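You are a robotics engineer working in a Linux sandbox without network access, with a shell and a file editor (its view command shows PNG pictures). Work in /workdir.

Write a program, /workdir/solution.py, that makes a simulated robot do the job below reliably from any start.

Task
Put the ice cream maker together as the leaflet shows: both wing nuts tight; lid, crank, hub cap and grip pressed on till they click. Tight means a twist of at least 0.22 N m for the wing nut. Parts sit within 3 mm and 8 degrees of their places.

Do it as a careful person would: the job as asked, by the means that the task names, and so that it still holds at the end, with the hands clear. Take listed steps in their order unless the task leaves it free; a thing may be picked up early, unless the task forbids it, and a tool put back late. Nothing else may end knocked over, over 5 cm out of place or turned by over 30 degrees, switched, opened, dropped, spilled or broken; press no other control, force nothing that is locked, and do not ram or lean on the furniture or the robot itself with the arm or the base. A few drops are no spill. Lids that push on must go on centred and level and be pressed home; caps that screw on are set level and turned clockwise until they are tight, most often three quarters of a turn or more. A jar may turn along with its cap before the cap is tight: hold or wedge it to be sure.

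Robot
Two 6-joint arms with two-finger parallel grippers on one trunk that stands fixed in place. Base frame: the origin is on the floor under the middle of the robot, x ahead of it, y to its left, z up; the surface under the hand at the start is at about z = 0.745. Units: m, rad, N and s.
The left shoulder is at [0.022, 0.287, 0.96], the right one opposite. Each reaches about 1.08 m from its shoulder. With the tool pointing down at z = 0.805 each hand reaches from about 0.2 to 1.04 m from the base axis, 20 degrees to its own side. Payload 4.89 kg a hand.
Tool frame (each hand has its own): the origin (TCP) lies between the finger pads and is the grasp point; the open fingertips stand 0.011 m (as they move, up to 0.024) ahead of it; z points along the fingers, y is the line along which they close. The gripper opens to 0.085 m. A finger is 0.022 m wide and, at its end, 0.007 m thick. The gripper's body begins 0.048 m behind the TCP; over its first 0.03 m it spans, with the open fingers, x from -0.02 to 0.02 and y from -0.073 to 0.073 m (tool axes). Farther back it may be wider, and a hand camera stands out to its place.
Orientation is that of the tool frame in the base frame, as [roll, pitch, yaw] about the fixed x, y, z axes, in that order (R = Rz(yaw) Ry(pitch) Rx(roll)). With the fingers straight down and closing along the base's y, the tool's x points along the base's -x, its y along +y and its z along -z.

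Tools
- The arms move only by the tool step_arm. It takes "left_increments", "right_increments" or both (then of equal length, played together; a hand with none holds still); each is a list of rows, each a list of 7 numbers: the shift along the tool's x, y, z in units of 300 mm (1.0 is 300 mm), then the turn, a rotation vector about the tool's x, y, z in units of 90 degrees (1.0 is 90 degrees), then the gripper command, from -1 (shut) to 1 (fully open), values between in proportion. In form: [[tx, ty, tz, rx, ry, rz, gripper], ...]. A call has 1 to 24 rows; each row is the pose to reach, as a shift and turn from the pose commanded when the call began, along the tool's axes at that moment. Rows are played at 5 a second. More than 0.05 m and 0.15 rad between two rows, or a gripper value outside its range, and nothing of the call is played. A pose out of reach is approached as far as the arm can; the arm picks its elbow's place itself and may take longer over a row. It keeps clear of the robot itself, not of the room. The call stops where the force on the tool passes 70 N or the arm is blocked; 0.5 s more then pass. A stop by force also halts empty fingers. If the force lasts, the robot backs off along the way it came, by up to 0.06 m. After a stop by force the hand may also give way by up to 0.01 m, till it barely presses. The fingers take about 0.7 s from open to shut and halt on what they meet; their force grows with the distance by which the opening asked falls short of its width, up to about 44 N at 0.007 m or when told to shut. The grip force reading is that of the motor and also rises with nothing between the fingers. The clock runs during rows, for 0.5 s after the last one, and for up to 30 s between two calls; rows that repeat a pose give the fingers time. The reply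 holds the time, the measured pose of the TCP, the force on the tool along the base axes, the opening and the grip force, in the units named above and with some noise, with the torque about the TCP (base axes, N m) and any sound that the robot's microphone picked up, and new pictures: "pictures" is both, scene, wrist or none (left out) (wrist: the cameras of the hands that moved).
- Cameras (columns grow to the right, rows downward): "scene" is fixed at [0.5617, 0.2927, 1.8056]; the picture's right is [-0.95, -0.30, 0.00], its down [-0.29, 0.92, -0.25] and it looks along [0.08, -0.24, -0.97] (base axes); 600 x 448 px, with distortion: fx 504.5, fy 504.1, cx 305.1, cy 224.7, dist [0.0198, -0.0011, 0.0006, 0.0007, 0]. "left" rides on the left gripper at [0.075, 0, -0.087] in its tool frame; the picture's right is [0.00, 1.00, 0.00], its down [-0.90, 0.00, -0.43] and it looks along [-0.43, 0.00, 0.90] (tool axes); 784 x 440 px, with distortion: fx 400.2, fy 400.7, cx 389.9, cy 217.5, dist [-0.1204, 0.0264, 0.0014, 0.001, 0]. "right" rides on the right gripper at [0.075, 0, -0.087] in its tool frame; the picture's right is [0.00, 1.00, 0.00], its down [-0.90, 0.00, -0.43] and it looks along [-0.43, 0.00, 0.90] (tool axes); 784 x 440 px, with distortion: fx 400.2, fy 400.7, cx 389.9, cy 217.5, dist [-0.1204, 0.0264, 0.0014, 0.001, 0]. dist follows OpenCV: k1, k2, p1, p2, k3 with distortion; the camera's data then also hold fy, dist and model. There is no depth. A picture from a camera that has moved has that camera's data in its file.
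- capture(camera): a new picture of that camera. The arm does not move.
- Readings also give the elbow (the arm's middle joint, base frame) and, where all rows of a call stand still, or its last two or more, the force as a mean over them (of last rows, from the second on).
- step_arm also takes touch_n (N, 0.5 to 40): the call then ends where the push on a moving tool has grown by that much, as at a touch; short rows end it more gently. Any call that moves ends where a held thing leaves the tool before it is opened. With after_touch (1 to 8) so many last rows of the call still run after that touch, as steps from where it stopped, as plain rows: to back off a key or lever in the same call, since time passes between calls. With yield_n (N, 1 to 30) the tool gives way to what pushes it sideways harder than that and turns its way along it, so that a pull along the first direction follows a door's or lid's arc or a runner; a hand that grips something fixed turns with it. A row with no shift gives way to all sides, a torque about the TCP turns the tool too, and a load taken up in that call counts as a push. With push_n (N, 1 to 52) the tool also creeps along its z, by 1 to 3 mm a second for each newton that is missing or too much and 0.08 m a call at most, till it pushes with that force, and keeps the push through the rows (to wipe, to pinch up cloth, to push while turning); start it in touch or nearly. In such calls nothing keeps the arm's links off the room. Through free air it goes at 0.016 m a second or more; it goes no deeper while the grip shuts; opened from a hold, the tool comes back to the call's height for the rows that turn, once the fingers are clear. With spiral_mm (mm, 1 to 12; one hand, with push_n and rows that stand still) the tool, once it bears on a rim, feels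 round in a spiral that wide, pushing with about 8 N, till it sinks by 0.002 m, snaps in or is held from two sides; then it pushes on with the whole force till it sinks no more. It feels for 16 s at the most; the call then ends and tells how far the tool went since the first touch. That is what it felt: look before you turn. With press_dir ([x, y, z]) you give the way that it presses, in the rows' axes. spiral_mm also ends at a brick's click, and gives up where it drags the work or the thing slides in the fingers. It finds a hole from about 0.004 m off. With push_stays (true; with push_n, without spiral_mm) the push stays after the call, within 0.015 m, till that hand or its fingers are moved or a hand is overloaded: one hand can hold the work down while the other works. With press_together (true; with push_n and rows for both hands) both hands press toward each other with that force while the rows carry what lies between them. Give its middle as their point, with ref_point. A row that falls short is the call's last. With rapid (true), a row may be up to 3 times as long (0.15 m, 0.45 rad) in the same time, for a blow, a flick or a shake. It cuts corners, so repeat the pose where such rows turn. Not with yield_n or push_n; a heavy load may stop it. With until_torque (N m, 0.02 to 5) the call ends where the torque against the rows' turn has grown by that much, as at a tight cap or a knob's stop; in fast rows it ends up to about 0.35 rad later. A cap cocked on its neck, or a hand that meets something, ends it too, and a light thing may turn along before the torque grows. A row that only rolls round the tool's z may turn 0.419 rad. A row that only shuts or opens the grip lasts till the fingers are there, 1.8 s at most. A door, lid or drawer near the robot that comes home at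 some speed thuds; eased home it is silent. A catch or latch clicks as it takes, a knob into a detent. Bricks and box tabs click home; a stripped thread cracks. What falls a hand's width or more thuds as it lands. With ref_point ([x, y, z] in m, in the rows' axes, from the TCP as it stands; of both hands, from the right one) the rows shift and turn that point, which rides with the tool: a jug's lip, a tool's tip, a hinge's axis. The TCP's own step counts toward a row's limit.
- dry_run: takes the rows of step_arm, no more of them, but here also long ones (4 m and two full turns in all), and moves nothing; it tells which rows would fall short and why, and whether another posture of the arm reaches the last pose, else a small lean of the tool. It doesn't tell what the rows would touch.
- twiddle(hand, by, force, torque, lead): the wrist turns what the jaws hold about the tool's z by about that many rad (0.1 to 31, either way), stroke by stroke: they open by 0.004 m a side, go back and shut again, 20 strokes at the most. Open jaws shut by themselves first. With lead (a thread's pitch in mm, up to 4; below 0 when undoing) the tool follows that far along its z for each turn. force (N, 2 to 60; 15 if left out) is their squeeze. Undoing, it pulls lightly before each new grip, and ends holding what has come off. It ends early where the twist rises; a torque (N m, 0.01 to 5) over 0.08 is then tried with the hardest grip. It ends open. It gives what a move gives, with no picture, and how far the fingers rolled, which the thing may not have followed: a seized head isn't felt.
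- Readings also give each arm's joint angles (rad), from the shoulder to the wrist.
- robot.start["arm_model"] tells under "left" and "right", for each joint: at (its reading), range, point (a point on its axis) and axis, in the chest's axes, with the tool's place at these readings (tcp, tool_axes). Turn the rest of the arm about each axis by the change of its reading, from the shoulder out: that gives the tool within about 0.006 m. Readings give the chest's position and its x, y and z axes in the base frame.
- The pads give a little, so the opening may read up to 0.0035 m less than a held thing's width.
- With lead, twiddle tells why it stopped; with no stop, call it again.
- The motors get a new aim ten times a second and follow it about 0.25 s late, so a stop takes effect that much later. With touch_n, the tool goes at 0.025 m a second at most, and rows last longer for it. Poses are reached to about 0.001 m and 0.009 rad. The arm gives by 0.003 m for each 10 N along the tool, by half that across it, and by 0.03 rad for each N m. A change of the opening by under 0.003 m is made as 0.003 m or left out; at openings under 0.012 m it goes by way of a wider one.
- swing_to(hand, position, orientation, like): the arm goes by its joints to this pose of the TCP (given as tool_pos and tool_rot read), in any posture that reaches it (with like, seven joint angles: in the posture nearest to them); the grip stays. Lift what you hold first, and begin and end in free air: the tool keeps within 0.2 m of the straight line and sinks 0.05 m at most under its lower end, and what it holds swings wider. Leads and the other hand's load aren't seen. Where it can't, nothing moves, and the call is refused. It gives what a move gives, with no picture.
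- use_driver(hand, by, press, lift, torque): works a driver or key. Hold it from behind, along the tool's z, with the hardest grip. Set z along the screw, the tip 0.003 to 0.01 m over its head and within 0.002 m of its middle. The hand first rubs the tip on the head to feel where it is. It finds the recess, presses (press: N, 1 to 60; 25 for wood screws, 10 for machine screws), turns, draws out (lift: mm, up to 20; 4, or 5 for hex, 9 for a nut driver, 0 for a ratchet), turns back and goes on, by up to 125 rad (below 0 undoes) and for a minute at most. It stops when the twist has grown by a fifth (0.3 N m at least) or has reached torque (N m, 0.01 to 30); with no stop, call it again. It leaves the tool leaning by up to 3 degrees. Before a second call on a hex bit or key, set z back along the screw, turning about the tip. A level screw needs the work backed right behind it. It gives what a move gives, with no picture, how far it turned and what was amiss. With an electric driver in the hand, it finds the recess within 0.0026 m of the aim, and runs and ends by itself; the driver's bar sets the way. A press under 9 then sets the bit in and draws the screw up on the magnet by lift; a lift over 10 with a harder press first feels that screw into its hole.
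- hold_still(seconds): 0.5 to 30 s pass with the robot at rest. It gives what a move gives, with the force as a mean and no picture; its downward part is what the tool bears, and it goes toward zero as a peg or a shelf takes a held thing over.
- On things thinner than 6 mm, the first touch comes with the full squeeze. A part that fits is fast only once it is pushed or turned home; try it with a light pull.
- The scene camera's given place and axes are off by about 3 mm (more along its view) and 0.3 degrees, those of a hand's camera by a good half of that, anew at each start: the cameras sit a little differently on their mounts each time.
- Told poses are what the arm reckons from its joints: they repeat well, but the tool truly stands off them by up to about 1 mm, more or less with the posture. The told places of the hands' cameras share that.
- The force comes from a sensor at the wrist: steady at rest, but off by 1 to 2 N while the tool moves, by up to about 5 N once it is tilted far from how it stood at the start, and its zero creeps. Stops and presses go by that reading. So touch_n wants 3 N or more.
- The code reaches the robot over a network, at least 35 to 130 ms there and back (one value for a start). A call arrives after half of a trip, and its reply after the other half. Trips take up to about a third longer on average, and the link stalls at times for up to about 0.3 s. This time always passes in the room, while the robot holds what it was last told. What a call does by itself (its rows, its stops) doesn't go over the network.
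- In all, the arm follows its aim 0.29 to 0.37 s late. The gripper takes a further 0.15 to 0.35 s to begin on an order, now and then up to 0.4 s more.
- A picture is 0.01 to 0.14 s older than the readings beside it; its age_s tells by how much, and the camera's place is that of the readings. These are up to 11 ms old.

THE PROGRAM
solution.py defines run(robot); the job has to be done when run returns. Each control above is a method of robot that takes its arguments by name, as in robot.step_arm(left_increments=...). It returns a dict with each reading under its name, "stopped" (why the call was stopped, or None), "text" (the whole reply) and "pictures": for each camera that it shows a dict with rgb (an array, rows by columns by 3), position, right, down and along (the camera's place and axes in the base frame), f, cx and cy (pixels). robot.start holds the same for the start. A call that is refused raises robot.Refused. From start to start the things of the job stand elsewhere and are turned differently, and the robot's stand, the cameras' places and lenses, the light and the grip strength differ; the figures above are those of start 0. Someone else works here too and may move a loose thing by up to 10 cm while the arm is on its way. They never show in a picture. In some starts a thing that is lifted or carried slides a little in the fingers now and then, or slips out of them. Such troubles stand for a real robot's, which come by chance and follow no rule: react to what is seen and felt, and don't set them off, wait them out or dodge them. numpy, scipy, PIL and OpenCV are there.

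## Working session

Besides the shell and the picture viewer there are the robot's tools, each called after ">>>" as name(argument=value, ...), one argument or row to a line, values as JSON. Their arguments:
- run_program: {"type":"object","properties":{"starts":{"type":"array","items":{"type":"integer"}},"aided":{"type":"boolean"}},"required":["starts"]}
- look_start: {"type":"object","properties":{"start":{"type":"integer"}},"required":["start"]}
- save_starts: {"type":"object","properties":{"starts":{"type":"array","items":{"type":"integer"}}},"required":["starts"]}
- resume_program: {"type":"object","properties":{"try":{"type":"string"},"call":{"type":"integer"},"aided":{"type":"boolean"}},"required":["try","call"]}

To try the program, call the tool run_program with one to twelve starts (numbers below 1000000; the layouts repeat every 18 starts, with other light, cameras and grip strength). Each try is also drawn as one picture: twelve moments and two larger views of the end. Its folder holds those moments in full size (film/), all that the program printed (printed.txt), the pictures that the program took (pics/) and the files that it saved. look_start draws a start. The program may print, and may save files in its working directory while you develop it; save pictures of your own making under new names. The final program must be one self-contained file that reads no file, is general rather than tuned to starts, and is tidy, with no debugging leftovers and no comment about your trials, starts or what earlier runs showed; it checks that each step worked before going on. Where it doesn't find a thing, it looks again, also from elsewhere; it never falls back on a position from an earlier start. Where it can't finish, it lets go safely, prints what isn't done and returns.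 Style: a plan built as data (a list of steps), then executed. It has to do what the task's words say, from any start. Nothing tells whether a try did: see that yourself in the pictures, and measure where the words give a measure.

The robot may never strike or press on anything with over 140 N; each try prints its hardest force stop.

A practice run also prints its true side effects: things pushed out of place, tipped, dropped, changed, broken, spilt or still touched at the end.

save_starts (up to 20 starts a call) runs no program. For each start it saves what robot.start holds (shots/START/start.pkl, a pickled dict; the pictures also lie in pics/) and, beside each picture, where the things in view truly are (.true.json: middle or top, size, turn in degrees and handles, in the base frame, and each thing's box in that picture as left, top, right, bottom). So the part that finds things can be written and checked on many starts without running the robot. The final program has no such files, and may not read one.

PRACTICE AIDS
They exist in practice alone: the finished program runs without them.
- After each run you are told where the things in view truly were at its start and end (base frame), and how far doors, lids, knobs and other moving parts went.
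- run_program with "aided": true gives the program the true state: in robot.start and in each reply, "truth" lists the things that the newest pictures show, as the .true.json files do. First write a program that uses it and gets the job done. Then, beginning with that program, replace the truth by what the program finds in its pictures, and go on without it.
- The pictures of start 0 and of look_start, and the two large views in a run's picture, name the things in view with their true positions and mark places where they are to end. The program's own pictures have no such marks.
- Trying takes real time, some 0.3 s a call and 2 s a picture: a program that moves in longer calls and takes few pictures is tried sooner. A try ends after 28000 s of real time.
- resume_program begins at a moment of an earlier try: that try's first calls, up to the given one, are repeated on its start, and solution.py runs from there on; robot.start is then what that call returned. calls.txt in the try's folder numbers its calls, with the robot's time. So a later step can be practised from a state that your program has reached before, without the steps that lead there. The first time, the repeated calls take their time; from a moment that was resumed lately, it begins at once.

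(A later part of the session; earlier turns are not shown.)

```bash
cd /workdir && for f in runs/022_start103 runs/021_start78 runs/021_start85 runs/021_start86; do echo == $f; grep -A9 -E "take #.* wing nut.*tilt ([6-9][0-9]|1[0-9][0-9])->" $f/log.txt | grep -v "touch_n': 5" | cut -c1-170; done
```

```text
== runs/022_start103
 take #257 right first wing nut (0, 0, 14) open=67 cost=16.0 lean 40->50 tilt 90->0 [ 725. -250.  755.]
   #258 t=461.5 r n=1 p=[ 599.6 -296.1  817.7] F=[-0.8, 0.3, -0.6] Mz=0.01 w=67.2   
   #263 t=472.1 r n=11 p=[ 542.6 -207.5  765. ] F=[-1.0, -0.3, 1.0] Mz=0.07 w=67.2 {'touch_n': 3} the force on the tool changed by as mu 
   #265 t=475.4 r n=1 p=[ 539.2 -205.4  770.1] F=[-3.1, -1.0, 5.3] Mz=0.05 w=0.0   
   #266 t=477.6 r n=1 p=[ 539.2 -205.4  770.1] F=[-1.0, -0.1, 0.1] Mz=0.04 w=66.8   
PRINT #266 first wing nut: the fingers didn't close on the first wing nut as they should
   #268 t=480.5 r n=1 p=[ 522.  -191.8  795.5] F=[-1.0, -0.9, -0.2] Mz=0.11 w=85.3   
STEP first wing nut t=482.6 #269
--
 take #320 right first wing nut (0, 0, 14) open=53 cost=26.8 lean 60->44 tilt 129->25 [ 720.8 -250.   758.8]
   #321 t=580.0 r n=1 p=[ 598.9 -286.1  818.7] F=[-1.2, 0.1, -0.7] Mz=0.02 w=53.1   
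   #326 t=591.6 r n=1 p=[ 540.8 -194.9  768.1] F=[-2.0, 0.5, 0.8] Mz=0.16 w=43.3   
 took #326 share=0.56 [56.4] seen=[100.] w=43.3
 gauge #329 share=0.50 [50.2] seen=[98.8] shift [-0.1  0.  -0.1] turn [ 0. -0. -0.]  c=[ 725.2 -248.9  792.6] yaw=-90 tilt=25.0 ERR=[ 0.2  0.1 -0.4] true yaw=91.0 tilt=25
   #330 t=600.7 r n=5 p=[ 706.7 -250.3  785.5] F=[0.0, -2.1, 0.4] Mz=0.22 w=43.3 {'touch_n': 4}  
   #331 t=602.9 r n=9 p=[ 706.7 -250.1  778.5] F=[-0.3, -2.7, 0.9] Mz=0.28 w=43.3 {'touch_n': 3} the force on the tool changed by as muc 
   #332 t=604.2 r n=1 p=[ 706.7 -250.1  778.5] F=[-0.4, -2.7, 0.4] Mz=0.28 w=55.2   
== runs/021_start78
 take #346 left second wing nut (0, 0, 14) open=67 cost=35.2 lean 10->29 tilt 129->90 [805.  -66.4 754. ]
   #348 t=729.5 l n=1 p=[ 497.6  519.1 1081. ] F=[0.4, -0.4, 0.5] Mz=-0.01 w=66.7   
   #354 t=747.7 l n=1 p=[ 791.7 -123.7  769.9] F=[0.5, -0.4, 0.7] Mz=-0.02 w=43.2   
 took #354 share=0.57 [56.6] seen=[100.] w=43.2
 gauge #358 share=0.54 [53.7] seen=[100.] shift [-0.3  0.   0.5] turn [ 0.  0. -0.]  c=[800.5 -74.7 779.5] yaw=150 tilt=90.4 ERR=[-0.5 -0.7  0.5] true yaw=-30.0 tilt=89
   #359 t=760.2 l n=5 p=[806.  -65.1 773.8] F=[0.9, -0.6, 1.5] Mz=-0.07 w=43.2 {'touch_n': 4}  
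   #360 t=762.1 l n=9 p=[805.8 -64.9 769.5] F=[0.8, -0.6, 2.2] Mz=-0.09 w=43.2 {'touch_n': 3} the force on the tool changed by as much 
   #361 t=763.6 l n=1 p=[805.8 -64.9 769.5] F=[1.0, -0.9, 1.3] Mz=-0.09 w=55.1   
--
 take #371 right second wing nut (0, 0, 14) open=67 cost=15.4 lean 40->50 tilt 90->0 [800. -75. 745.]
   #372 t=787.6 r n=1 p=[896.2 -66.8 820.5] F=[0.1, 0.1, 1.1] Mz=-0.01 w=66.7   
   #377 t=799.7 r n=5 p=[797.6 -85.6 765.3] F=[0.3, 0.1, 1.0] Mz=0.0 w=66.7 {'touch_n': 3} the force on the tool changed by as muc 
   #378 t=802.0 r n=1 p=[797.5 -85.6 769.1] F=[-1.9, -0.2, 8.2] Mz=-0.03 w=42.2   
 took #378 share=0.53 [53.3] seen=[100.] w=42.2
 gauge #382 share=0.17 [17.3] seen=[100.] shift [-0.8  0.1  0.6] turn [-0. -0.  0.]  c=[799.8 -75.5 780. ] yaw=-0 tilt=0.2 ERR=[ 0.8 -3.5  0. ] true yaw=180.0 tilt=1
   #383 t=814.9 r n=5 p=[803.3 -85.7 772.6] F=[-0.1, -0.8, 0.9] Mz=-0.04 w=42.2 {'touch_n': 4}  
   #384 t=817.1 r n=9 p=[803.7 -86.8 767.5] F=[0.4, -0.6, 1.5] Mz=-0.01 w=42.2 {'touch_n': 3} the force on the tool changed by as muc 
== runs/021_start85
 take #230 right first wing nut (0, 0, 14) open=59 cost=21.5 lean 50->39 tilt 89->0 [850. -75. 745.]
   #231 t=402.8 r n=1 p=[ 539.8 -123.7  818.6] F=[-0.1, -0.3, -0.2] Mz=0.0 w=59.2   
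PRINT #235 first wing nut: the fingers met something on their way to the first wing nut
   #237 t=413.1 r n=1 p=[ 527.5 -187.2  791.4] F=[0.2, -0.9, -0.8] Mz=0.03 w=85.2   
STEP first wing nut t=415.2 #238
 polish #244 first wing nut share=0.51 [49.7 50.7 51.6] seen=[100. 100. 100.] c=[ 561.3 -213.6  753.3] yaw=52 tilt=88.7 ERR=[ 0.3 -0.6 -0.7] true yaw=-128.0 tilt=90
 take #244 right first wing nut (0, 0, 14) open=59 cost=21.9 lean 50->39 tilt 89->0 [850. -75. 745.]
   #245 t=425.7 r n=1 p=[ 610.9 -296.1  817.8] F=[-0.4, 1.1, -0.3] Mz=-0.01 w=59.2   
PRINT #249 first wing nut: the fingers met something on their way to the first wing nut
   #251 t=436.7 r n=1 p=[ 527.8 -186.9  790.4] F=[0.5, -0.9, -0.4] Mz=0.01 w=85.2   
STEP first wing nut t=438.8 #252
 polish #258 first wing nut share=0.50 [49.1 49.4 50.7] seen=[100. 100. 100.] c=[ 561.3 -213.6  753.4] yaw=52 tilt=88.6 ERR=[ 0.3 -0.6 -0.6] true yaw=-128.0 tilt=90
 drag #258 first wing nut [ 561.3 -213.6  753.4]
   #259 t=449.4 r n=1 p=[ 610.5 -295.8  818. ] F=[0.0, 0.0, -0.4] Mz=-0.01 w=0.0   
--
 take #271 right first wing nut (0, 0, 14) open=67 cost=18.1 lean 40->49 tilt 89->0 [850. -75. 745.]
   #272 t=470.9 r n=1 p=[ 599.7 -296.1  817.8] F=[0.0, 0.2, -0.2] Mz=0.0 w=66.8   
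   #277 t=480.4 r n=5 p=[ 542.3 -207.4  764.8] F=[0.2, -1.0, 1.0] Mz=0.06 w=66.8 {'touch_n': 3}  
   #278 t=482.6 r n=1 p=[ 541.7 -206.5  768.6] F=[-1.7, 0.5, 10.6] Mz=-0.02 w=42.4   
 took #278 share=0.57 [57.3] seen=[100.] w=42.4
   #279 t=483.6 r n=5 p=[ 542.4 -207.3  785.9] F=[0.3, -1.1, -0.5] Mz=0.03 w=17.6  the held thing left the tool; the comma 
PRINT #279 first wing nut: the first wing nut slipped out of the fingers
   #281 t=487.1 r n=1 p=[ 524.8 -193.6  812.5] F=[-0.3, -1.1, -0.3] Mz=0.06 w=85.2   
--
 take #314 right first wing nut (0, 0, 14) open=67 cost=34.1 lean 50->54 tilt 129->25 [850.  -79.2 748.8]
   #315 t=544.2 r n=1 p=[ 536.7 -121.   818.8] F=[0.4, -0.3, -0.2] Mz=0.0 w=67.2   
PRINT #319 first wing nut: the fingers met something on their way to the first wing nut
   #321 t=554.3 r n=1 p=[ 528.6 -179.4  795.4] F=[0.2, -1.1, -0.8] Mz=0.03 w=85.2   
STEP first wing nut t=556.4 #322
 polish #328 first wing nut share=0.54 [50.8 53.4 58.5] seen=[100. 100. 100.] c=[ 558.1 -213.   752.4] yaw=40 tilt=129.0 ERR=[ 0.1 -0.  -0.6] true yaw=-140.0 tilt=128
 take #328 right first wing nut (0, 0, 14) open=67 cost=34.3 lean 50->54 tilt 129->25 [850.  -79.2 748.8]
   #329 t=566.7 r n=1 p=[ 607.5 -294.6  818.4] F=[0.1, 0.7, -0.7] Mz=-0.01 w=67.2   
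PRINT #333 first wing nut: the fingers met something on their way to the first wing nut
   #335 t=577.9 r n=1 p=[ 530.7 -180.9  794.5] F=[0.1, -1.3, -0.6] Mz=0.04 w=85.2   
PRINT #337 Not done: first wing nut, second wing nut, crank, hub cap, grip
END t 583.0 real 914
== runs/021_start86
 take #342 right second wing nut (0, 0, 14) open=67 cost=26.6 lean 50->53 tilt 128->25 [ 777.1 -103.6  748.8]
   #343 t=639.3 r n=1 p=[ 569.  -230.8  819.6] F=[-1.0, 0.1, 0.2] Mz=-0.02 w=67.2   
   #348 t=648.9 r n=1 p=[ 496.7 -157.6  768. ] F=[-0.2, -0.5, 1.0] Mz=0.08 w=43.2   
 took #348 share=0.47 [47.3] seen=[100.] w=43.2
 gauge #352 share=0.46 [46.5] seen=[98.8] shift [ 1.6  0.  -1. ] turn [ 0.  0. -0.]  c=[ 775.4 -101.5  782.2] yaw=30 tilt=25.0 ERR=[ 0.4 -0.5  0.2] true yaw=30.0 tilt=25
   #353 t=661.1 r n=5 p=[ 783.8 -114.1  772.9] F=[-3.3, -2.3, -2.2] Mz=-0.6 w=43.2 {'touch_n': 4}  
   #354 t=663.0 r n=9 p=[ 783.6 -114.7  767.3] F=[-2.9, -2.1, -1.4] Mz=-0.56 w=43.2 {'touch_n': 3} the force on the tool changed by as muc 
   #355 t=664.5 r n=1 p=[ 783.6 -114.7  767.3] F=[-2.9, -2.3, -1.9] Mz=-0.58 w=55.1   
```

```bash
cd /workdir && for f in runs/01[4-9]_* runs/02*; do [ -f $f/log.txt ] && { a=$(grep -E "left the tool|SLID|slipped" $f/log.txt | grep -v "^PRINT.*didn" | sed -E 's/^ +#([0-9]+) t=([0-9.]+) . n=([0-9]+) p=\[ *[-0-9.]+ +[-0-9.]+ +([0-9.]+)\].*w=([0-9.]+).*/[t\2 n\3 z\4 w\5]/; s/^PRINT #[0-9]+ ([a-z ]+):.*/\1;/; s/^ gauge.*shift (\[[^]]*\]).*/SLID\1;/' | tr '\n' ' '); e=$(grep END $f/log.txt | cut -d' ' -f3); [ -n "$a" ] && echo "${f#runs/} ($e): $a"; }; done; ls -d runs/01[4-9]_* runs/02* | wc -l
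```

```text
016_start55 (317.6): [t244.1 n4 z824.4 w0.0] PRINT bridge: the bridge slipped out of the fingers [t290.3 n22 z1004.5 w0.0] PRINT bridge: the bridge slipped out of the fingers 
016_start59 (549.6): [t95.7 n16 z1063.9 w0.0] PRINT can: the can slipped out of the fingers [t278.2 n4 z825.9 w0.0] PRINT lid: the lid slipped out of the fingers [t369.0 n19 z959.7 w0.0] PRINT bridge: the bridge slipped out of the fingers 
018_start55 (1403.4): SLID[3.1 0.2 1.6]; SLID[ 0.  -0.   3.3]; SLID[-1.6  0.   2.4]; 
018_start57 (1220.0): SLID[-2.6 -0.1  1.8]; [t1157.2 n3 z933.1 w0.0] second wing nut; 
018_start59 (1011.9): [t153.6 n20 z1044.8 w0.0] dasher; 
018_start64 (1149.5): [t645.2 n3 z935.8 w0.0] first wing nut; 
018_start66 (2640.6):    #639 t=1154.9 r n=3 p=[593.7 -12.5 934. ] F=[-1.6, 1.0, 1.2] Mz=0.0 w=0.0  the held thing left the tool; the comma  second wing nut; [t1192.4 n15 z933.6 w0.0] second wing nut; 
018_start71 (2343.1): SLID[-2.6 -0.   1.2]; first wing nut; [t779.1 n4 z936.6 w0.0] SLID[-1.1  0.1  1.8]; 
019_start59 (754.0): [t368.0 n22 z1005.1 w1.6] bushing; 
020_start55 (1325.3): [t362.7 n5 z825.9 w0.0] bushing; [t452.9 n5 z825.5 w0.0] bushing; 
020_start56 (1165.4): SLID[-2.  -0.1  5.5]; 
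020_start59 (1190.4): [t228.3 n5 z825.8 w0.0] lid; [t1129.2 n5 z971.1 w0.0] crank; 
021_start74 (2260.1): SLID[ 1.2 -0.   3.3]; 
021_start75 (1497.0): SLID[ 0.  -0.   2.6]; [t1072.4 n16 z1027.3 w0.0] hub cap; SLID[ 0.  -0.   2.4]; 
021_start76 (715.6): SLID[ 0.2 -0.   4.1]; SLID[ 0.4  0.  13.1]; [t569.4 n17 z1005.8 w0.0] bridge; 
021_start80 (290.4): [t96.2 n13 z1033.3 w4.0] can; 
021_start85 (583.0): SLID[0.  0.  3.8]; [t483.6 n5 z785.9 w17.6] first wing nut; 
021_start86 (1187.7): SLID[-0.2  0.  -0.1]; 
022_start103 (1372.0): SLID[-0.1 -0.1  3.2]; 
022_start106 (1361.8): SLID[-1.1  0.   1.2]; 
022_start92 (912.3): SLID[-0.  -0.   7.9]; [t317.1 n13 z823.3 w0.0] bridge; [t568.5 n1 z794.4 w0.0] [t604.0 n13 z813.3 w32.0] first wing nut; [t705.2 n5 z826.7 w0.0] first wing nut; [t803.7 n5 z826.7 w0.0] first wing nut; [t903.6 n5 z826.6 w0.0] first wing nut; 
022_start97 (1264.1): SLID[ 0.  -0.1  2.6]; 
022_start99 (1394.1): SLID[18.1 -0.  30. ]; SLID[-0.6  0.2 -1.6]; 
60
```

```bash
cd /workdir && ls runs/022_start92 runs/022_start92/film; sed -n '404,406p' runs/022_start92/calls.txt | cut -c1-400; grep -nE "SLID|took|take #" runs/022_start92/log.txt | cut -c1-200 | head -20
```

```text
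runs/022_start92:
calls.txt
film
film.png
log.txt
pics
printed.txt
solution.py
views.pkl

runs/022_start92/film:
00_0s.png
01_26s.png
02_79s.png
03_117s.png
04_157s.png
05_195s.png
06_246s.png
07_310s.png
08_410s.png
09_567s.png
10_714s.png
11_912s.png
404 802.1 s step_arm
405 803.7 s step_arm
406 805.4 s step_arm
6: take #39 left can (0, 0, 92) open=85 cost=0.5 lean 0->0 tilt 0->0 [767.1   4.7 760.3]
10: took #44 share=0.74 [73.9] seen=[100.] w=75.1
29: take #73 left dasher (0, 0, 152) open=34 cost=0.0 lean 0->0 tilt 0->0 [767.4   5.4 764.2]
34: took #79 share=0.63 [62.5] seen=[100.] w=9.6
35: gauge #83 share=0.62 [61.9] seen=[95.8] shift [-0.  -0.   7.9] turn [0. 0. 0.] SLID c=[767.7   4.3 957.9] yaw=-111 tilt=0.5 ERR=[-0.3 -0.7 -0.1] true yaw=69.0 tilt=0
64: take #121 left lid (0, 0, 18) open=52 cost=0.2 lean 13->0 tilt 13->0 [766.    6.3 857.8]
69: took #127 share=0.60 [59.7] seen=[100.] w=30.0
92: take #162 right bridge (0, 0, 12) open=58 cost=0.5 lean 0->0 tilt 0->0 [766.9   4.7 884.3]
97: took #168 share=0.85 [85.5] seen=[79.] w=34.1
107: take #211 right bridge (0, 0, 12) open=58 cost=0.5 lean 0->0 tilt 0->0 [767.1   4.9 884.5]
112: took #217 share=0.83 [83.] seen=[79.] w=34.1
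131: take #248 left bushing (0, 0, 16.5) open=54 cost=0.0 lean 0->0 tilt 0->0 [767.    6.1 883.8]
136: took #254 share=0.82 [82.2] seen=[100.] w=29.3
161: take #285 right first wing nut (0, 0, 16) open=28 cost=1.9 lean 20->20 tilt 0->0 [ 750. -200.  755.]
171: take #301 right first wing nut (0, 0, 14) open=59 cost=1.8 lean 10->10 tilt 0->0 [ 750. -200.  755.]
176: took #307 share=0.54 [54.4] seen=[100.] w=43.2
186: take #350 right first wing nut (0, 0, 16) open=28 cost=0.3 lean 0->0 tilt 0->0 [734.3 -83.3 896.5]
191: took #356 share=0.58 [58.2] seen=[100.] w=4.0
201: take #398 right first wing nut (0, 0, 16) open=28 cost=0.2 lean 0->0 tilt 0->0 [734.1 -83.2 896.4]
206: took #404 share=0.63 [63.1] seen=[100.] w=4.0
```

```bash
cd /workdir && grep -B9 -A12 "PRINT #117" runs/022_start103/log.txt | grep -v " tub #\| sight "| cut -c1-200; echo; grep -B30 -A22 "PRINT #538" runs/022_start98/log.txt | grep -v " tub #\| sight \|touch_n': 5" | cut -c1-200; grep -B8 -A22 "SLID" runs/022_start99/log.txt | head -32 | cut -c1-200
```

```text
 polish #103 lid share=0.61 [46.9 74.1 59.6] seen=[ 89.  100.   85.5] c=[580.7 337.8 766.7] yaw=-48 tilt=0.0 ERR=[-0.3 -0.2 -0.3] true yaw=-120.0 tilt=0
 take #109 left lid (0, 0, 18) open=52 cost=0.0 lean 0->0 tilt 0->0 [710.5 -12.6 857.9]
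   #110 t=203.3 l n=1 p=[676.6 -96.8 991.4] F=[0.3, 0.7, 0.1] Mz=0.0 w=52.5   
   #114 t=212.3 l n=10 p=[580.4 337.9 799.7] F=[-0.3, 0.7, 0.7] Mz=0.02 w=52.5 {'touch_n': 5}  
   #115 t=213.9 l n=4 p=[581.3 337.7 792.2] F=[-0.3, 0.9, 0.5] Mz=0.01 w=52.5 {'touch_n': 5}  
   #116 t=215.6 l n=1 p=[581.3 337.8 792.1] F=[0.3, 0.3, -0.1] Mz=0.01 w=0.0   
   #117 t=217.4 l n=1 p=[581.3 337.8 792.1] F=[0.5, 0.4, -0.3] Mz=0.01 w=52.1   
PRINT #117 lid: the fingers didn't close on the lid as they should
   #119 t=220.4 l n=1 p=[581.5 338.  827. ] F=[-0.6, 0.2, -0.2] Mz=-0.01 w=85.3   
STEP lid t=222.6 #120
 polish #126 lid share=0.57 [53.1 60.2 57. ] seen=[ 80.5 100.   87. ] c=[610.1 293.5 766.7] yaw=-19 tilt=0.0 ERR=[ 0.1 -0.5 -0.3] true yaw=-119.0 tilt=0
 take #132 left lid (0, 0, 18) open=52 cost=0.0 lean 0->0 tilt 0->0 [711.1 -13.1 857.8]
   #133 t=239.2 l n=1 p=[676.4 -96.8 991.3] F=[0.1, 0.8, 0.2] Mz=0.02 w=52.1   
   #136 t=247.3 l n=10 p=[610.3 293.3 799.5] F=[-0.1, 0.3, 0.6] Mz=0.01 w=52.1 {'touch_n': 5}  
   #137 t=248.9 l n=4 p=[609.5 293.6 791.5] F=[-0.2, 0.1, -1.2] Mz=0.0 w=52.1 {'touch_n': 5}  
   #138 t=250.4 l n=1 p=[609.6 293.5 791.6] F=[-0.3, 0.4, 0.4] Mz=0.01 w=27.5   
 took #138 share=0.69 [69.2] seen=[84.8] w=27.5
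 gauge #142 share=0.54 [53.9] seen=[82.5] shift [ 0.1 -0.1  0.9] turn [ 0.  -0.3  0. ]  c=[710.6 -13.9 962. ] yaw=-171 tilt=0.4 ERR=[0.6 0.1 0. ] true yaw=-134.0 tilt=1

 take #498 right crank (0, 0, 12) open=50 cost=0.9 lean 13->0 tilt 13->0 [731.9  47.  905.7]
   #499 t=1024.1 r n=1 p=[ 716.7   34.6 1002.7] F=[0.0, 0.8, -0.4] Mz=-0.03 w=50.0   
   #504 t=1035.1 r n=1 p=[ 658.8 -248.8  785.4] F=[-0.7, 0.4, 0.9] Mz=0.02 w=25.9   
 took #504 share=0.71 [71.] seen=[100.] w=25.9
 gauge #508 share=0.48 [47.9] seen=[61.5] shift [-0.  -0.2 -0.6] turn [-0.  -2.1  0. ]  c=[732.1  14.9 973.1] yaw=-89 tilt=0.3 ERR=[ 0.1 -0.1  0.1] true yaw=-90.0 tilt=1
   #510 t=1048.8 r n=2 p=[731.8  46.1 968.3] F=[-0.3, 0.0, 0.3] Mz=0.02 w=25.9 {'touch_n': 4}  
   #513 t=1053.4 r n=7 p=[731.7  45.5 959.6] F=[0.0, 0.8, 0.3] Mz=0.02 w=25.9 {'touch_n': 4}  
 ledge #513 31 calls=4 off=[ 0.3 -0.4] h=25.8
   #514 t=1054.5 r n=5 p=[731.6  45.6 958.8] F=[-0.1, 0.4, -0.9] Mz=-0.01 w=25.9 {'touch_n': 4} the force on the tool changed by as muc 
   #515 t=1058.0 r n=19 p=[731.8  45.4 939.7] F=[-0.3, 0.4, -0.7] Mz=0.01 w=25.9 {'touch_n': 4} the force on the tool changed by as mu 
 inserted #515 h=5.9
   #516 t=1060.0 r n=6 p=[731.8  45.1 935.6] F=[0.1, 0.4, 11.0] Mz=0.02 w=25.9 {'push_n': 12}  
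   #517 t=1062.0 r n=6 p=[732.1  45.4 934.5] F=[-1.4, 0.0, 21.7] Mz=0.02 w=25.9 {'push_n': 22}  {'heard': 'snap'}
 finished #517 h=0.7 sounds=snap
   #518 t=1064.2 r n=1 p=[732.   45.4 934.6] F=[-0.4, -0.2, 0.8] Mz=0.01 w=37.7   
   #520 t=1067.4 r n=1 p=[731.1  45.2 957.2] F=[-0.4, -0.4, -0.3] Mz=-0.01 w=84.7   
 examine #524 share=0.55 [47.2 64.2] seen=[95.4 81.6] off [ 0.3 -0.2  0.1] c=[732.3  14.4 928.8] yaw=-90 tilt=0.7 ERR=[-0.7  0.4 -0.2] true yaw=-89.0 tilt=0
STEP hub cap t=1074.6 #524
 polish #531 hub cap share=0.71 [67.5 74.2 72.2] seen=[100. 100. 100.] c=[ 546.5 -325.8  754. ] yaw=-156 tilt=179.1 ERR=[-1.5  0.2 -0. ] true yaw=-93.0 tilt=180
 take #531 right hub cap (0, 0, 6.5) open=46 cost=61.2 lean 1->1 tilt 179->179 [ 675.1 -249.9  773. ]
   #532 t=1091.9 r n=1 p=[ 581.5 -410.2  810.4] F=[-0.2, 0.1, 0.8] Mz=0.0 w=45.9   
   #537 t=1099.8 r n=1 p=[ 546.5 -325.4  777.7] F=[-0.5, 0.0, 0.9] Mz=0.01 w=0.0   
   #538 t=1101.4 r n=1 p=[ 546.5 -325.5  777.6] F=[-0.8, -0.1, 0.6] Mz=0.01 w=45.9   
PRINT #538 hub cap: the fingers didn't close on the hub cap as they should
   #540 t=1104.7 r n=1 p=[ 546.6 -325.3  812.6] F=[-0.1, 0.0, -0.3] Mz=-0.03 w=84.7   
STEP hub cap t=1107.0 #541
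 polish #553 hub cap share=0.70 [72.1 75.7 61.5] seen=[100. 100. 100.] c=[ 555.2 -369.7  753.8] yaw=26 tilt=179.2 ERR=[-0.8  0.3 -0.2] true yaw=-93.0 tilt=180
 take #553 right hub cap (0, 0, 6.5) open=46 cost=38.3 lean 60->29 tilt 179->90 [ 666. -250.  766.]
   #554 t=1130.4 r n=1 p=[ 638.  -333.1  810.9] F=[-0.2, 0.0, 0.0] Mz=-0.01 w=45.9   
   #559 t=1140.9 r n=1 p=[ 548.2 -381.1  774.7] F=[-0.1, -0.5, -0.5] Mz=0.05 w=20.4   
 took #559 share=0.74 [74.4] seen=[100.] w=20.4
 gauge #562 share=0.71 [70.8] seen=[81.6] shift [ 0.1 -0.   0.2] turn [ 0. -0.  0.]  c=[ 674.6 -250.2  791.1] yaw=102 tilt=90.0 ERR=[-0.4 -0.2  0.1] true yaw=85.0 tilt=92
   #563 t=1150.0 r n=5 p=[ 654.9 -249.5  786.8] F=[0.2, 1.1, 0.1] Mz=-0.06 w=20.4 {'touch_n': 4}  
   #564 t=1152.0 r n=9 p=[ 654.4 -250.3  781.3] F=[1.0, 0.8, 1.1] Mz=-0.03 w=20.4 {'touch_n': 3} the force on the tool changed by as muc 
   #565 t=1153.4 r n=1 p=[ 654.4 -250.3  781.3] F=[0.7, 0.7, 0.4] Mz=-0.02 w=32.6   
   #567 t=1156.8 r n=1 p=[ 637.4 -250.2  811.3] F=[0.1, 0.9, -0.4] Mz=-0.06 w=85.1   
 polish #573 hub cap share=0.71 [72.1 73.  67.2] seen=[100. 100. 100.] c=[ 672.7 -248.8  766.3] yaw=10 tilt=86.2 ERR=[-1.3  0.2  0.3] true yaw=94.0 tilt=88
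 take #573 right hub cap (0, 0, 6.5) open=46 cost=17.4 lean 40->21 tilt 86->25 [ 671.2 -250.   759.5]
   #574 t=1166.0 r n=1 p=[ 716.6 -333.3  818.2] F=[0.3, 0.6, 0.4] Mz=0.01 w=46.2   
   #579 t=1174.5 r n=1 p=[ 677.9 -248.9  788.6] F=[0.1, -1.8, 1.2] Mz=-0.18 w=21.5   
 took #579 share=0.80 [80.3] seen=[100.] w=21.5
 gauge #582 share=0.69 [68.9] seen=[64.3] shift [-0.5  0.  -1.2] turn [ 0.  0. -0.]  c=[ 675.  -250.1  792.4] yaw=-180 tilt=25.2 ERR=[-1.  -0.1 -0.6] true yaw=148.0 tilt=27
STEP dasher t=118.2 #61
 polish #67 dasher share=0.54 [59.7 51.1 51.3] seen=[100.  100.   97.4] c=[1041.   347.8  764.9] yaw=-91 tilt=99.2 ERR=[-1.  -0.2  0.9] true yaw=-91.0 tilt=100
 take #67 left dasher (0, 0, 115) open=34 cost=65.6 lean 33->33 tilt 99->99 [788.6 408.6 789. ]
   #68 t=133.6 l n=1 p=[889.6 255.4 893. ] F=[-0.6, 0.6, 0.7] Mz=-0.01 w=34.0   
   #71 t=141.6 l n=10 p=[1057.5  342.9  786.3] F=[0.6, 0.9, 1.3] Mz=-0.11 w=34.0 {'touch_n': 5}  
   #72 t=143.3 l n=5 p=[1062.2  344.   778.1] F=[0.2, 0.9, 1.6] Mz=-0.12 w=34.0 {'touch_n': 5}  
   #73 t=145.0 l n=1 p=[1062.2  344.   778.3] F=[0.4, 0.9, 1.5] Mz=-0.12 w=10.1   
 took #73 share=0.53 [52.6] seen=[62.3] w=10.1
 gauge #76 share=0.27 [27.2] seen=[17.9] shift [18.1 -0.  30. ] turn [ -0. -27.  -0.] SLID c=[858.6 356.7 752.9] yaw=-136 tilt=72.7 ERR=[  7.6   7.7 -46.1] true yaw=-136.0 tilt=99
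   #77 t=153.9 l n=7 p=[874.8 308.6 827.2] F=[-0.9, 0.7, -0.2] Mz=-0.07 w=10.1 {'touch_n': 4}  
   #78 t=156.4 l n=9 p=[875.4 309.2 814.3] F=[-0.4, 0.6, 0.7] Mz=-0.03 w=10.1 {'touch_n': 3}  
   #79 t=157.7 l n=1 p=[875.  309.9 814.2] F=[-0.2, 0.4, 1.3] Mz=-0.03 w=22.4   
   #81 t=161.0 l n=1 p=[867.9 305.2 848.4] F=[0.3, 0.2, 0.5] Mz=-0.05 w=85.1   
 polish #87 dasher share=0.53 [55.6 41.6 62.4] seen=[100.   99.6  94.8] c=[857.9 331.5 773.5] yaw=-129 tilt=99.9 ERR=[-1.1 -0.5  0.5] true yaw=-129.0 tilt=100
 take #87 left dasher (0, 0, 115) open=20 cost=12.7 lean 41->71 tilt 100->0 [850. 350. 755.]
   #88 t=172.8 l n=1 p=[694.  451.5 895.7] F=[-0.3, 0.9, -0.2] Mz=0.01 w=19.9   
   #91 t=179.6 l n=10 p=[879.2 297.7 794.1] F=[-0.4, -0.1, 1.5] Mz=-0.02 w=19.9 {'touch_n': 5}  
   #92 t=181.1 l n=4 p=[877.2 303.  787.4] F=[-0.7, 0.4, 1.5] Mz=-0.06 w=19.9 {'touch_n': 5}  
   #93 t=182.6 l n=1 p=[877.2 302.9 787.5] F=[-0.2, 0.3, 2.0] Mz=-0.03 w=9.7   
 took #93 share=0.63 [62.9] seen=[67.7] w=9.7
 gauge #96 share=0.52 [52.3] seen=[57.5] shift [ 0.2 -0.   0.1] turn [ 0.  -1.1  0. ]  c=[850.4 350.7 866.1] yaw=-90 tilt=0.3 ERR=[-0.6 -0.3  0.1] true yaw=-90.0 tilt=1
   #97 t=191.1 l n=5 p=[828.  344.2 877.5] F=[1.0, 2.8, 1.4] Mz=-0.45 w=9.7 {'touch_n': 4}  
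   #98 t=193.2 l n=9 p=[827.9 344.6 870.6] F=[1.6, 1.9, 2.8] Mz=-0.38 w=9.7 {'touch_n': 3} the force on the tool changed by as much 
   #99 t=194.5 l n=1 p=[827.8 344.7 870.5] F=[1.6, 2.2, 2.4] Mz=-0.38 w=21.7   
   #101 t=198.0 l n=1 p=[795.3 335.9 881.4] F=[1.8, 2.6, 1.4] Mz=-0.42 w=85.1   
 polish #107 dasher share=0.53 [53.2 48.3 56.5] seen=[93.2 93.6 91.9] c=[849.2 349.9 841. ] yaw=-92 tilt=0.0 ERR=[-0.8 -0.1 -0. ] true yaw=-90.0 tilt=0
 tub #113 share=0.58 [54.5 62.2 57.3] seen=[58.1 49.6 57.3] moved [-0.5  0.2  0.5] 0.10
 sight #113 can share=0.75 [74.7 78.7 71.4] seen=[86.1 91.8 79.7] moved [-0.6  0.6  0. ] c=[740.1 133.3 813.3] yaw=-40 tilt=0.0 ERR=[-0.9  0.3  0.3] true yaw=5.0 tilt=0
 take #113 left dasher (0, 0, 152) open=34 cost=0.2 lean 0->0 tilt 0->0 [741.1 132.6 764.3]
   #114 t=216.8 l n=1 p=[715.5  39.1 932.9] F=[-0.4, 0.2, 0.2] Mz=-0.01 w=34.4   
   #117 t=223.2 l n=10 p=[849.  349.6 927.2] F=[-0.5, 0.5, 0.4] Mz=0.0 w=34.4 {'touch_n': 5}  
--
```

```bash
cd /workdir && for f in runs/01[89]_* runs/02*; do awk -v f=${f#runs/} '/ take #/{p=$4" "$5} /SLID/{print f, p, $0}' $f/log.txt 2>/dev/null; done | sed -E 's/gauge #[0-9]+ //; s/c=\[[^]]*\] yaw=[-0-9]+ //; s/true yaw=[-0-9.]+//' | cut -c1-200
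```

```text
018_start55 dasher (0,  share=0.53 [52.7] seen=[95.1] shift [3.1 0.2 1.6] turn [-0.2  0.8  0.1] SLID tilt=0.8 ERR=[-3.1  1.4 21.1]  tilt=1
018_start55 bushing (0,  share=0.82 [82.4] seen=[87.] shift [ 0.  -0.   3.3] turn [-0.   0.2 -0. ] SLID tilt=0.2 ERR=[-0.6 -0.  -0.9]  tilt=0
018_start55 first wing  share=0.50 [49.7] seen=[61.2] shift [-1.6  0.   2.4] turn [-0.   0.4  0. ] SLID tilt=0.4 ERR=[ 1.  -0.2 -2.1]  tilt=1
018_start57 second wing  share=0.55 [55.3] seen=[51.] shift [-2.6 -0.1  1.8] turn [-0.  -1.1  0. ] SLID tilt=1.0 ERR=[ 1.   0.3 -2.6]  tilt=0
018_start71 first wing  share=0.53 [52.9] seen=[49.] shift [-2.6 -0.   1.2] turn [ 0.  -0.1  0. ] SLID tilt=0.1 ERR=[ 1.4  0.9 -1.7]  tilt=1
018_start71 first wing  share=0.58 [58.] seen=[59.1] shift [-1.1  0.1  1.8] turn [ 0.  -8.7  0. ] SLID tilt=8.8 ERR=[-1.3  0.7  0.4]  tilt=9
020_start56 first wing  share=0.35 [34.8] seen=[56.5] shift [-2.  -0.1  5.5] turn [ 0.  0. -0.] SLID tilt=0.1 ERR=[ 0.  -0.8 -5.2]  tilt=1
021_start74 second wing  share=0.42 [41.6] seen=[100.] shift [ 1.2 -0.   3.3] turn [-0. -0.  0.] SLID tilt=0.2 ERR=[ 0.3  3.4 -2.8]  tilt=3
021_start75 first wing  share=0.49 [49.3] seen=[51.9] shift [ 0.  -0.   2.6] turn [-0. -0. -0.] SLID tilt=0.1 ERR=[ 0.7 -0.6 -0.9]  tilt=2
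021_start75 hub cap  share=0.45 [44.7] seen=[94.] shift [ 0.  -0.   2.4] turn [ 0.  0. -0.] SLID tilt=0.3 ERR=[ 1.4 -0.4 -1.1]  tilt=2
021_start76 can (0,  share=0.59 [59.3] seen=[96.2] shift [ 0.2 -0.   4.1] turn [-0.   0.2  0. ] SLID tilt=0.2 ERR=[-0.2 -0.1 -0.3]  tilt=0
021_start76 bridge (0,  share=0.39 [38.8] seen=[63.4] shift [ 0.4  0.  13.1] turn [-0.  2. -0.] SLID tilt=2.1 ERR=[ -0.2   2.3 -11.8]  tilt=0
021_start85 bridge (0,  share=0.72 [72.1] seen=[54.3] shift [0.  0.  3.8] turn [ 0.  -0.3  0. ] SLID tilt=0.4 ERR=[ 1.2  0.8 -2.3]  tilt=0
021_start86 crank (66,  share=0.57 [56.5] seen=[96.3] shift [-0.2  0.  -0.1] turn [-0.   3.7 -0. ] SLID tilt=12.7 ERR=[ 0.  -1.4  0.1]  tilt=12
022_start103 bridge (0,  share=0.72 [71.5] seen=[53.3] shift [-0.1 -0.1  3.2] turn [ 0.  -0.8 -0. ] SLID tilt=0.7 ERR=[-0.6 -0.1 -0.9]  tilt=0
022_start106 crank (66,  share=0.69 [69.2] seen=[85.5] shift [-1.1  0.   1.2] turn [ 0.   3.3 -0. ] SLID tilt=12.6 ERR=[-0.5  0.7 -1.2]  tilt=12
022_start92 dasher (0,  share=0.62 [61.9] seen=[95.8] shift [-0.  -0.   7.9] turn [0. 0. 0.] SLID tilt=0.5 ERR=[-0.3 -0.7 -0.1]  tilt=0
022_start97 crank (0,  share=0.57 [57.4] seen=[64.3] shift [ 0.  -0.1  2.6] turn [-0.   0.3  0. ] SLID tilt=0.2 ERR=[ 1.   0.5 -2.8]  tilt=1
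022_start99 dasher (0,  share=0.27 [27.2] seen=[17.9] shift [18.1 -0.  30. ] turn [ -0. -27.  -0.] SLID tilt=72.7 ERR=[  7.6   7.7 -46.1]  tilt=99
022_start99 bridge (-70,  share=0.33 [33.1] seen=[96.2] shift [-0.6  0.2 -1.6] turn [-0.   6.6 -0. ] SLID tilt=6.3 ERR=[-2.6  0.5  1. ]  tilt=6
```

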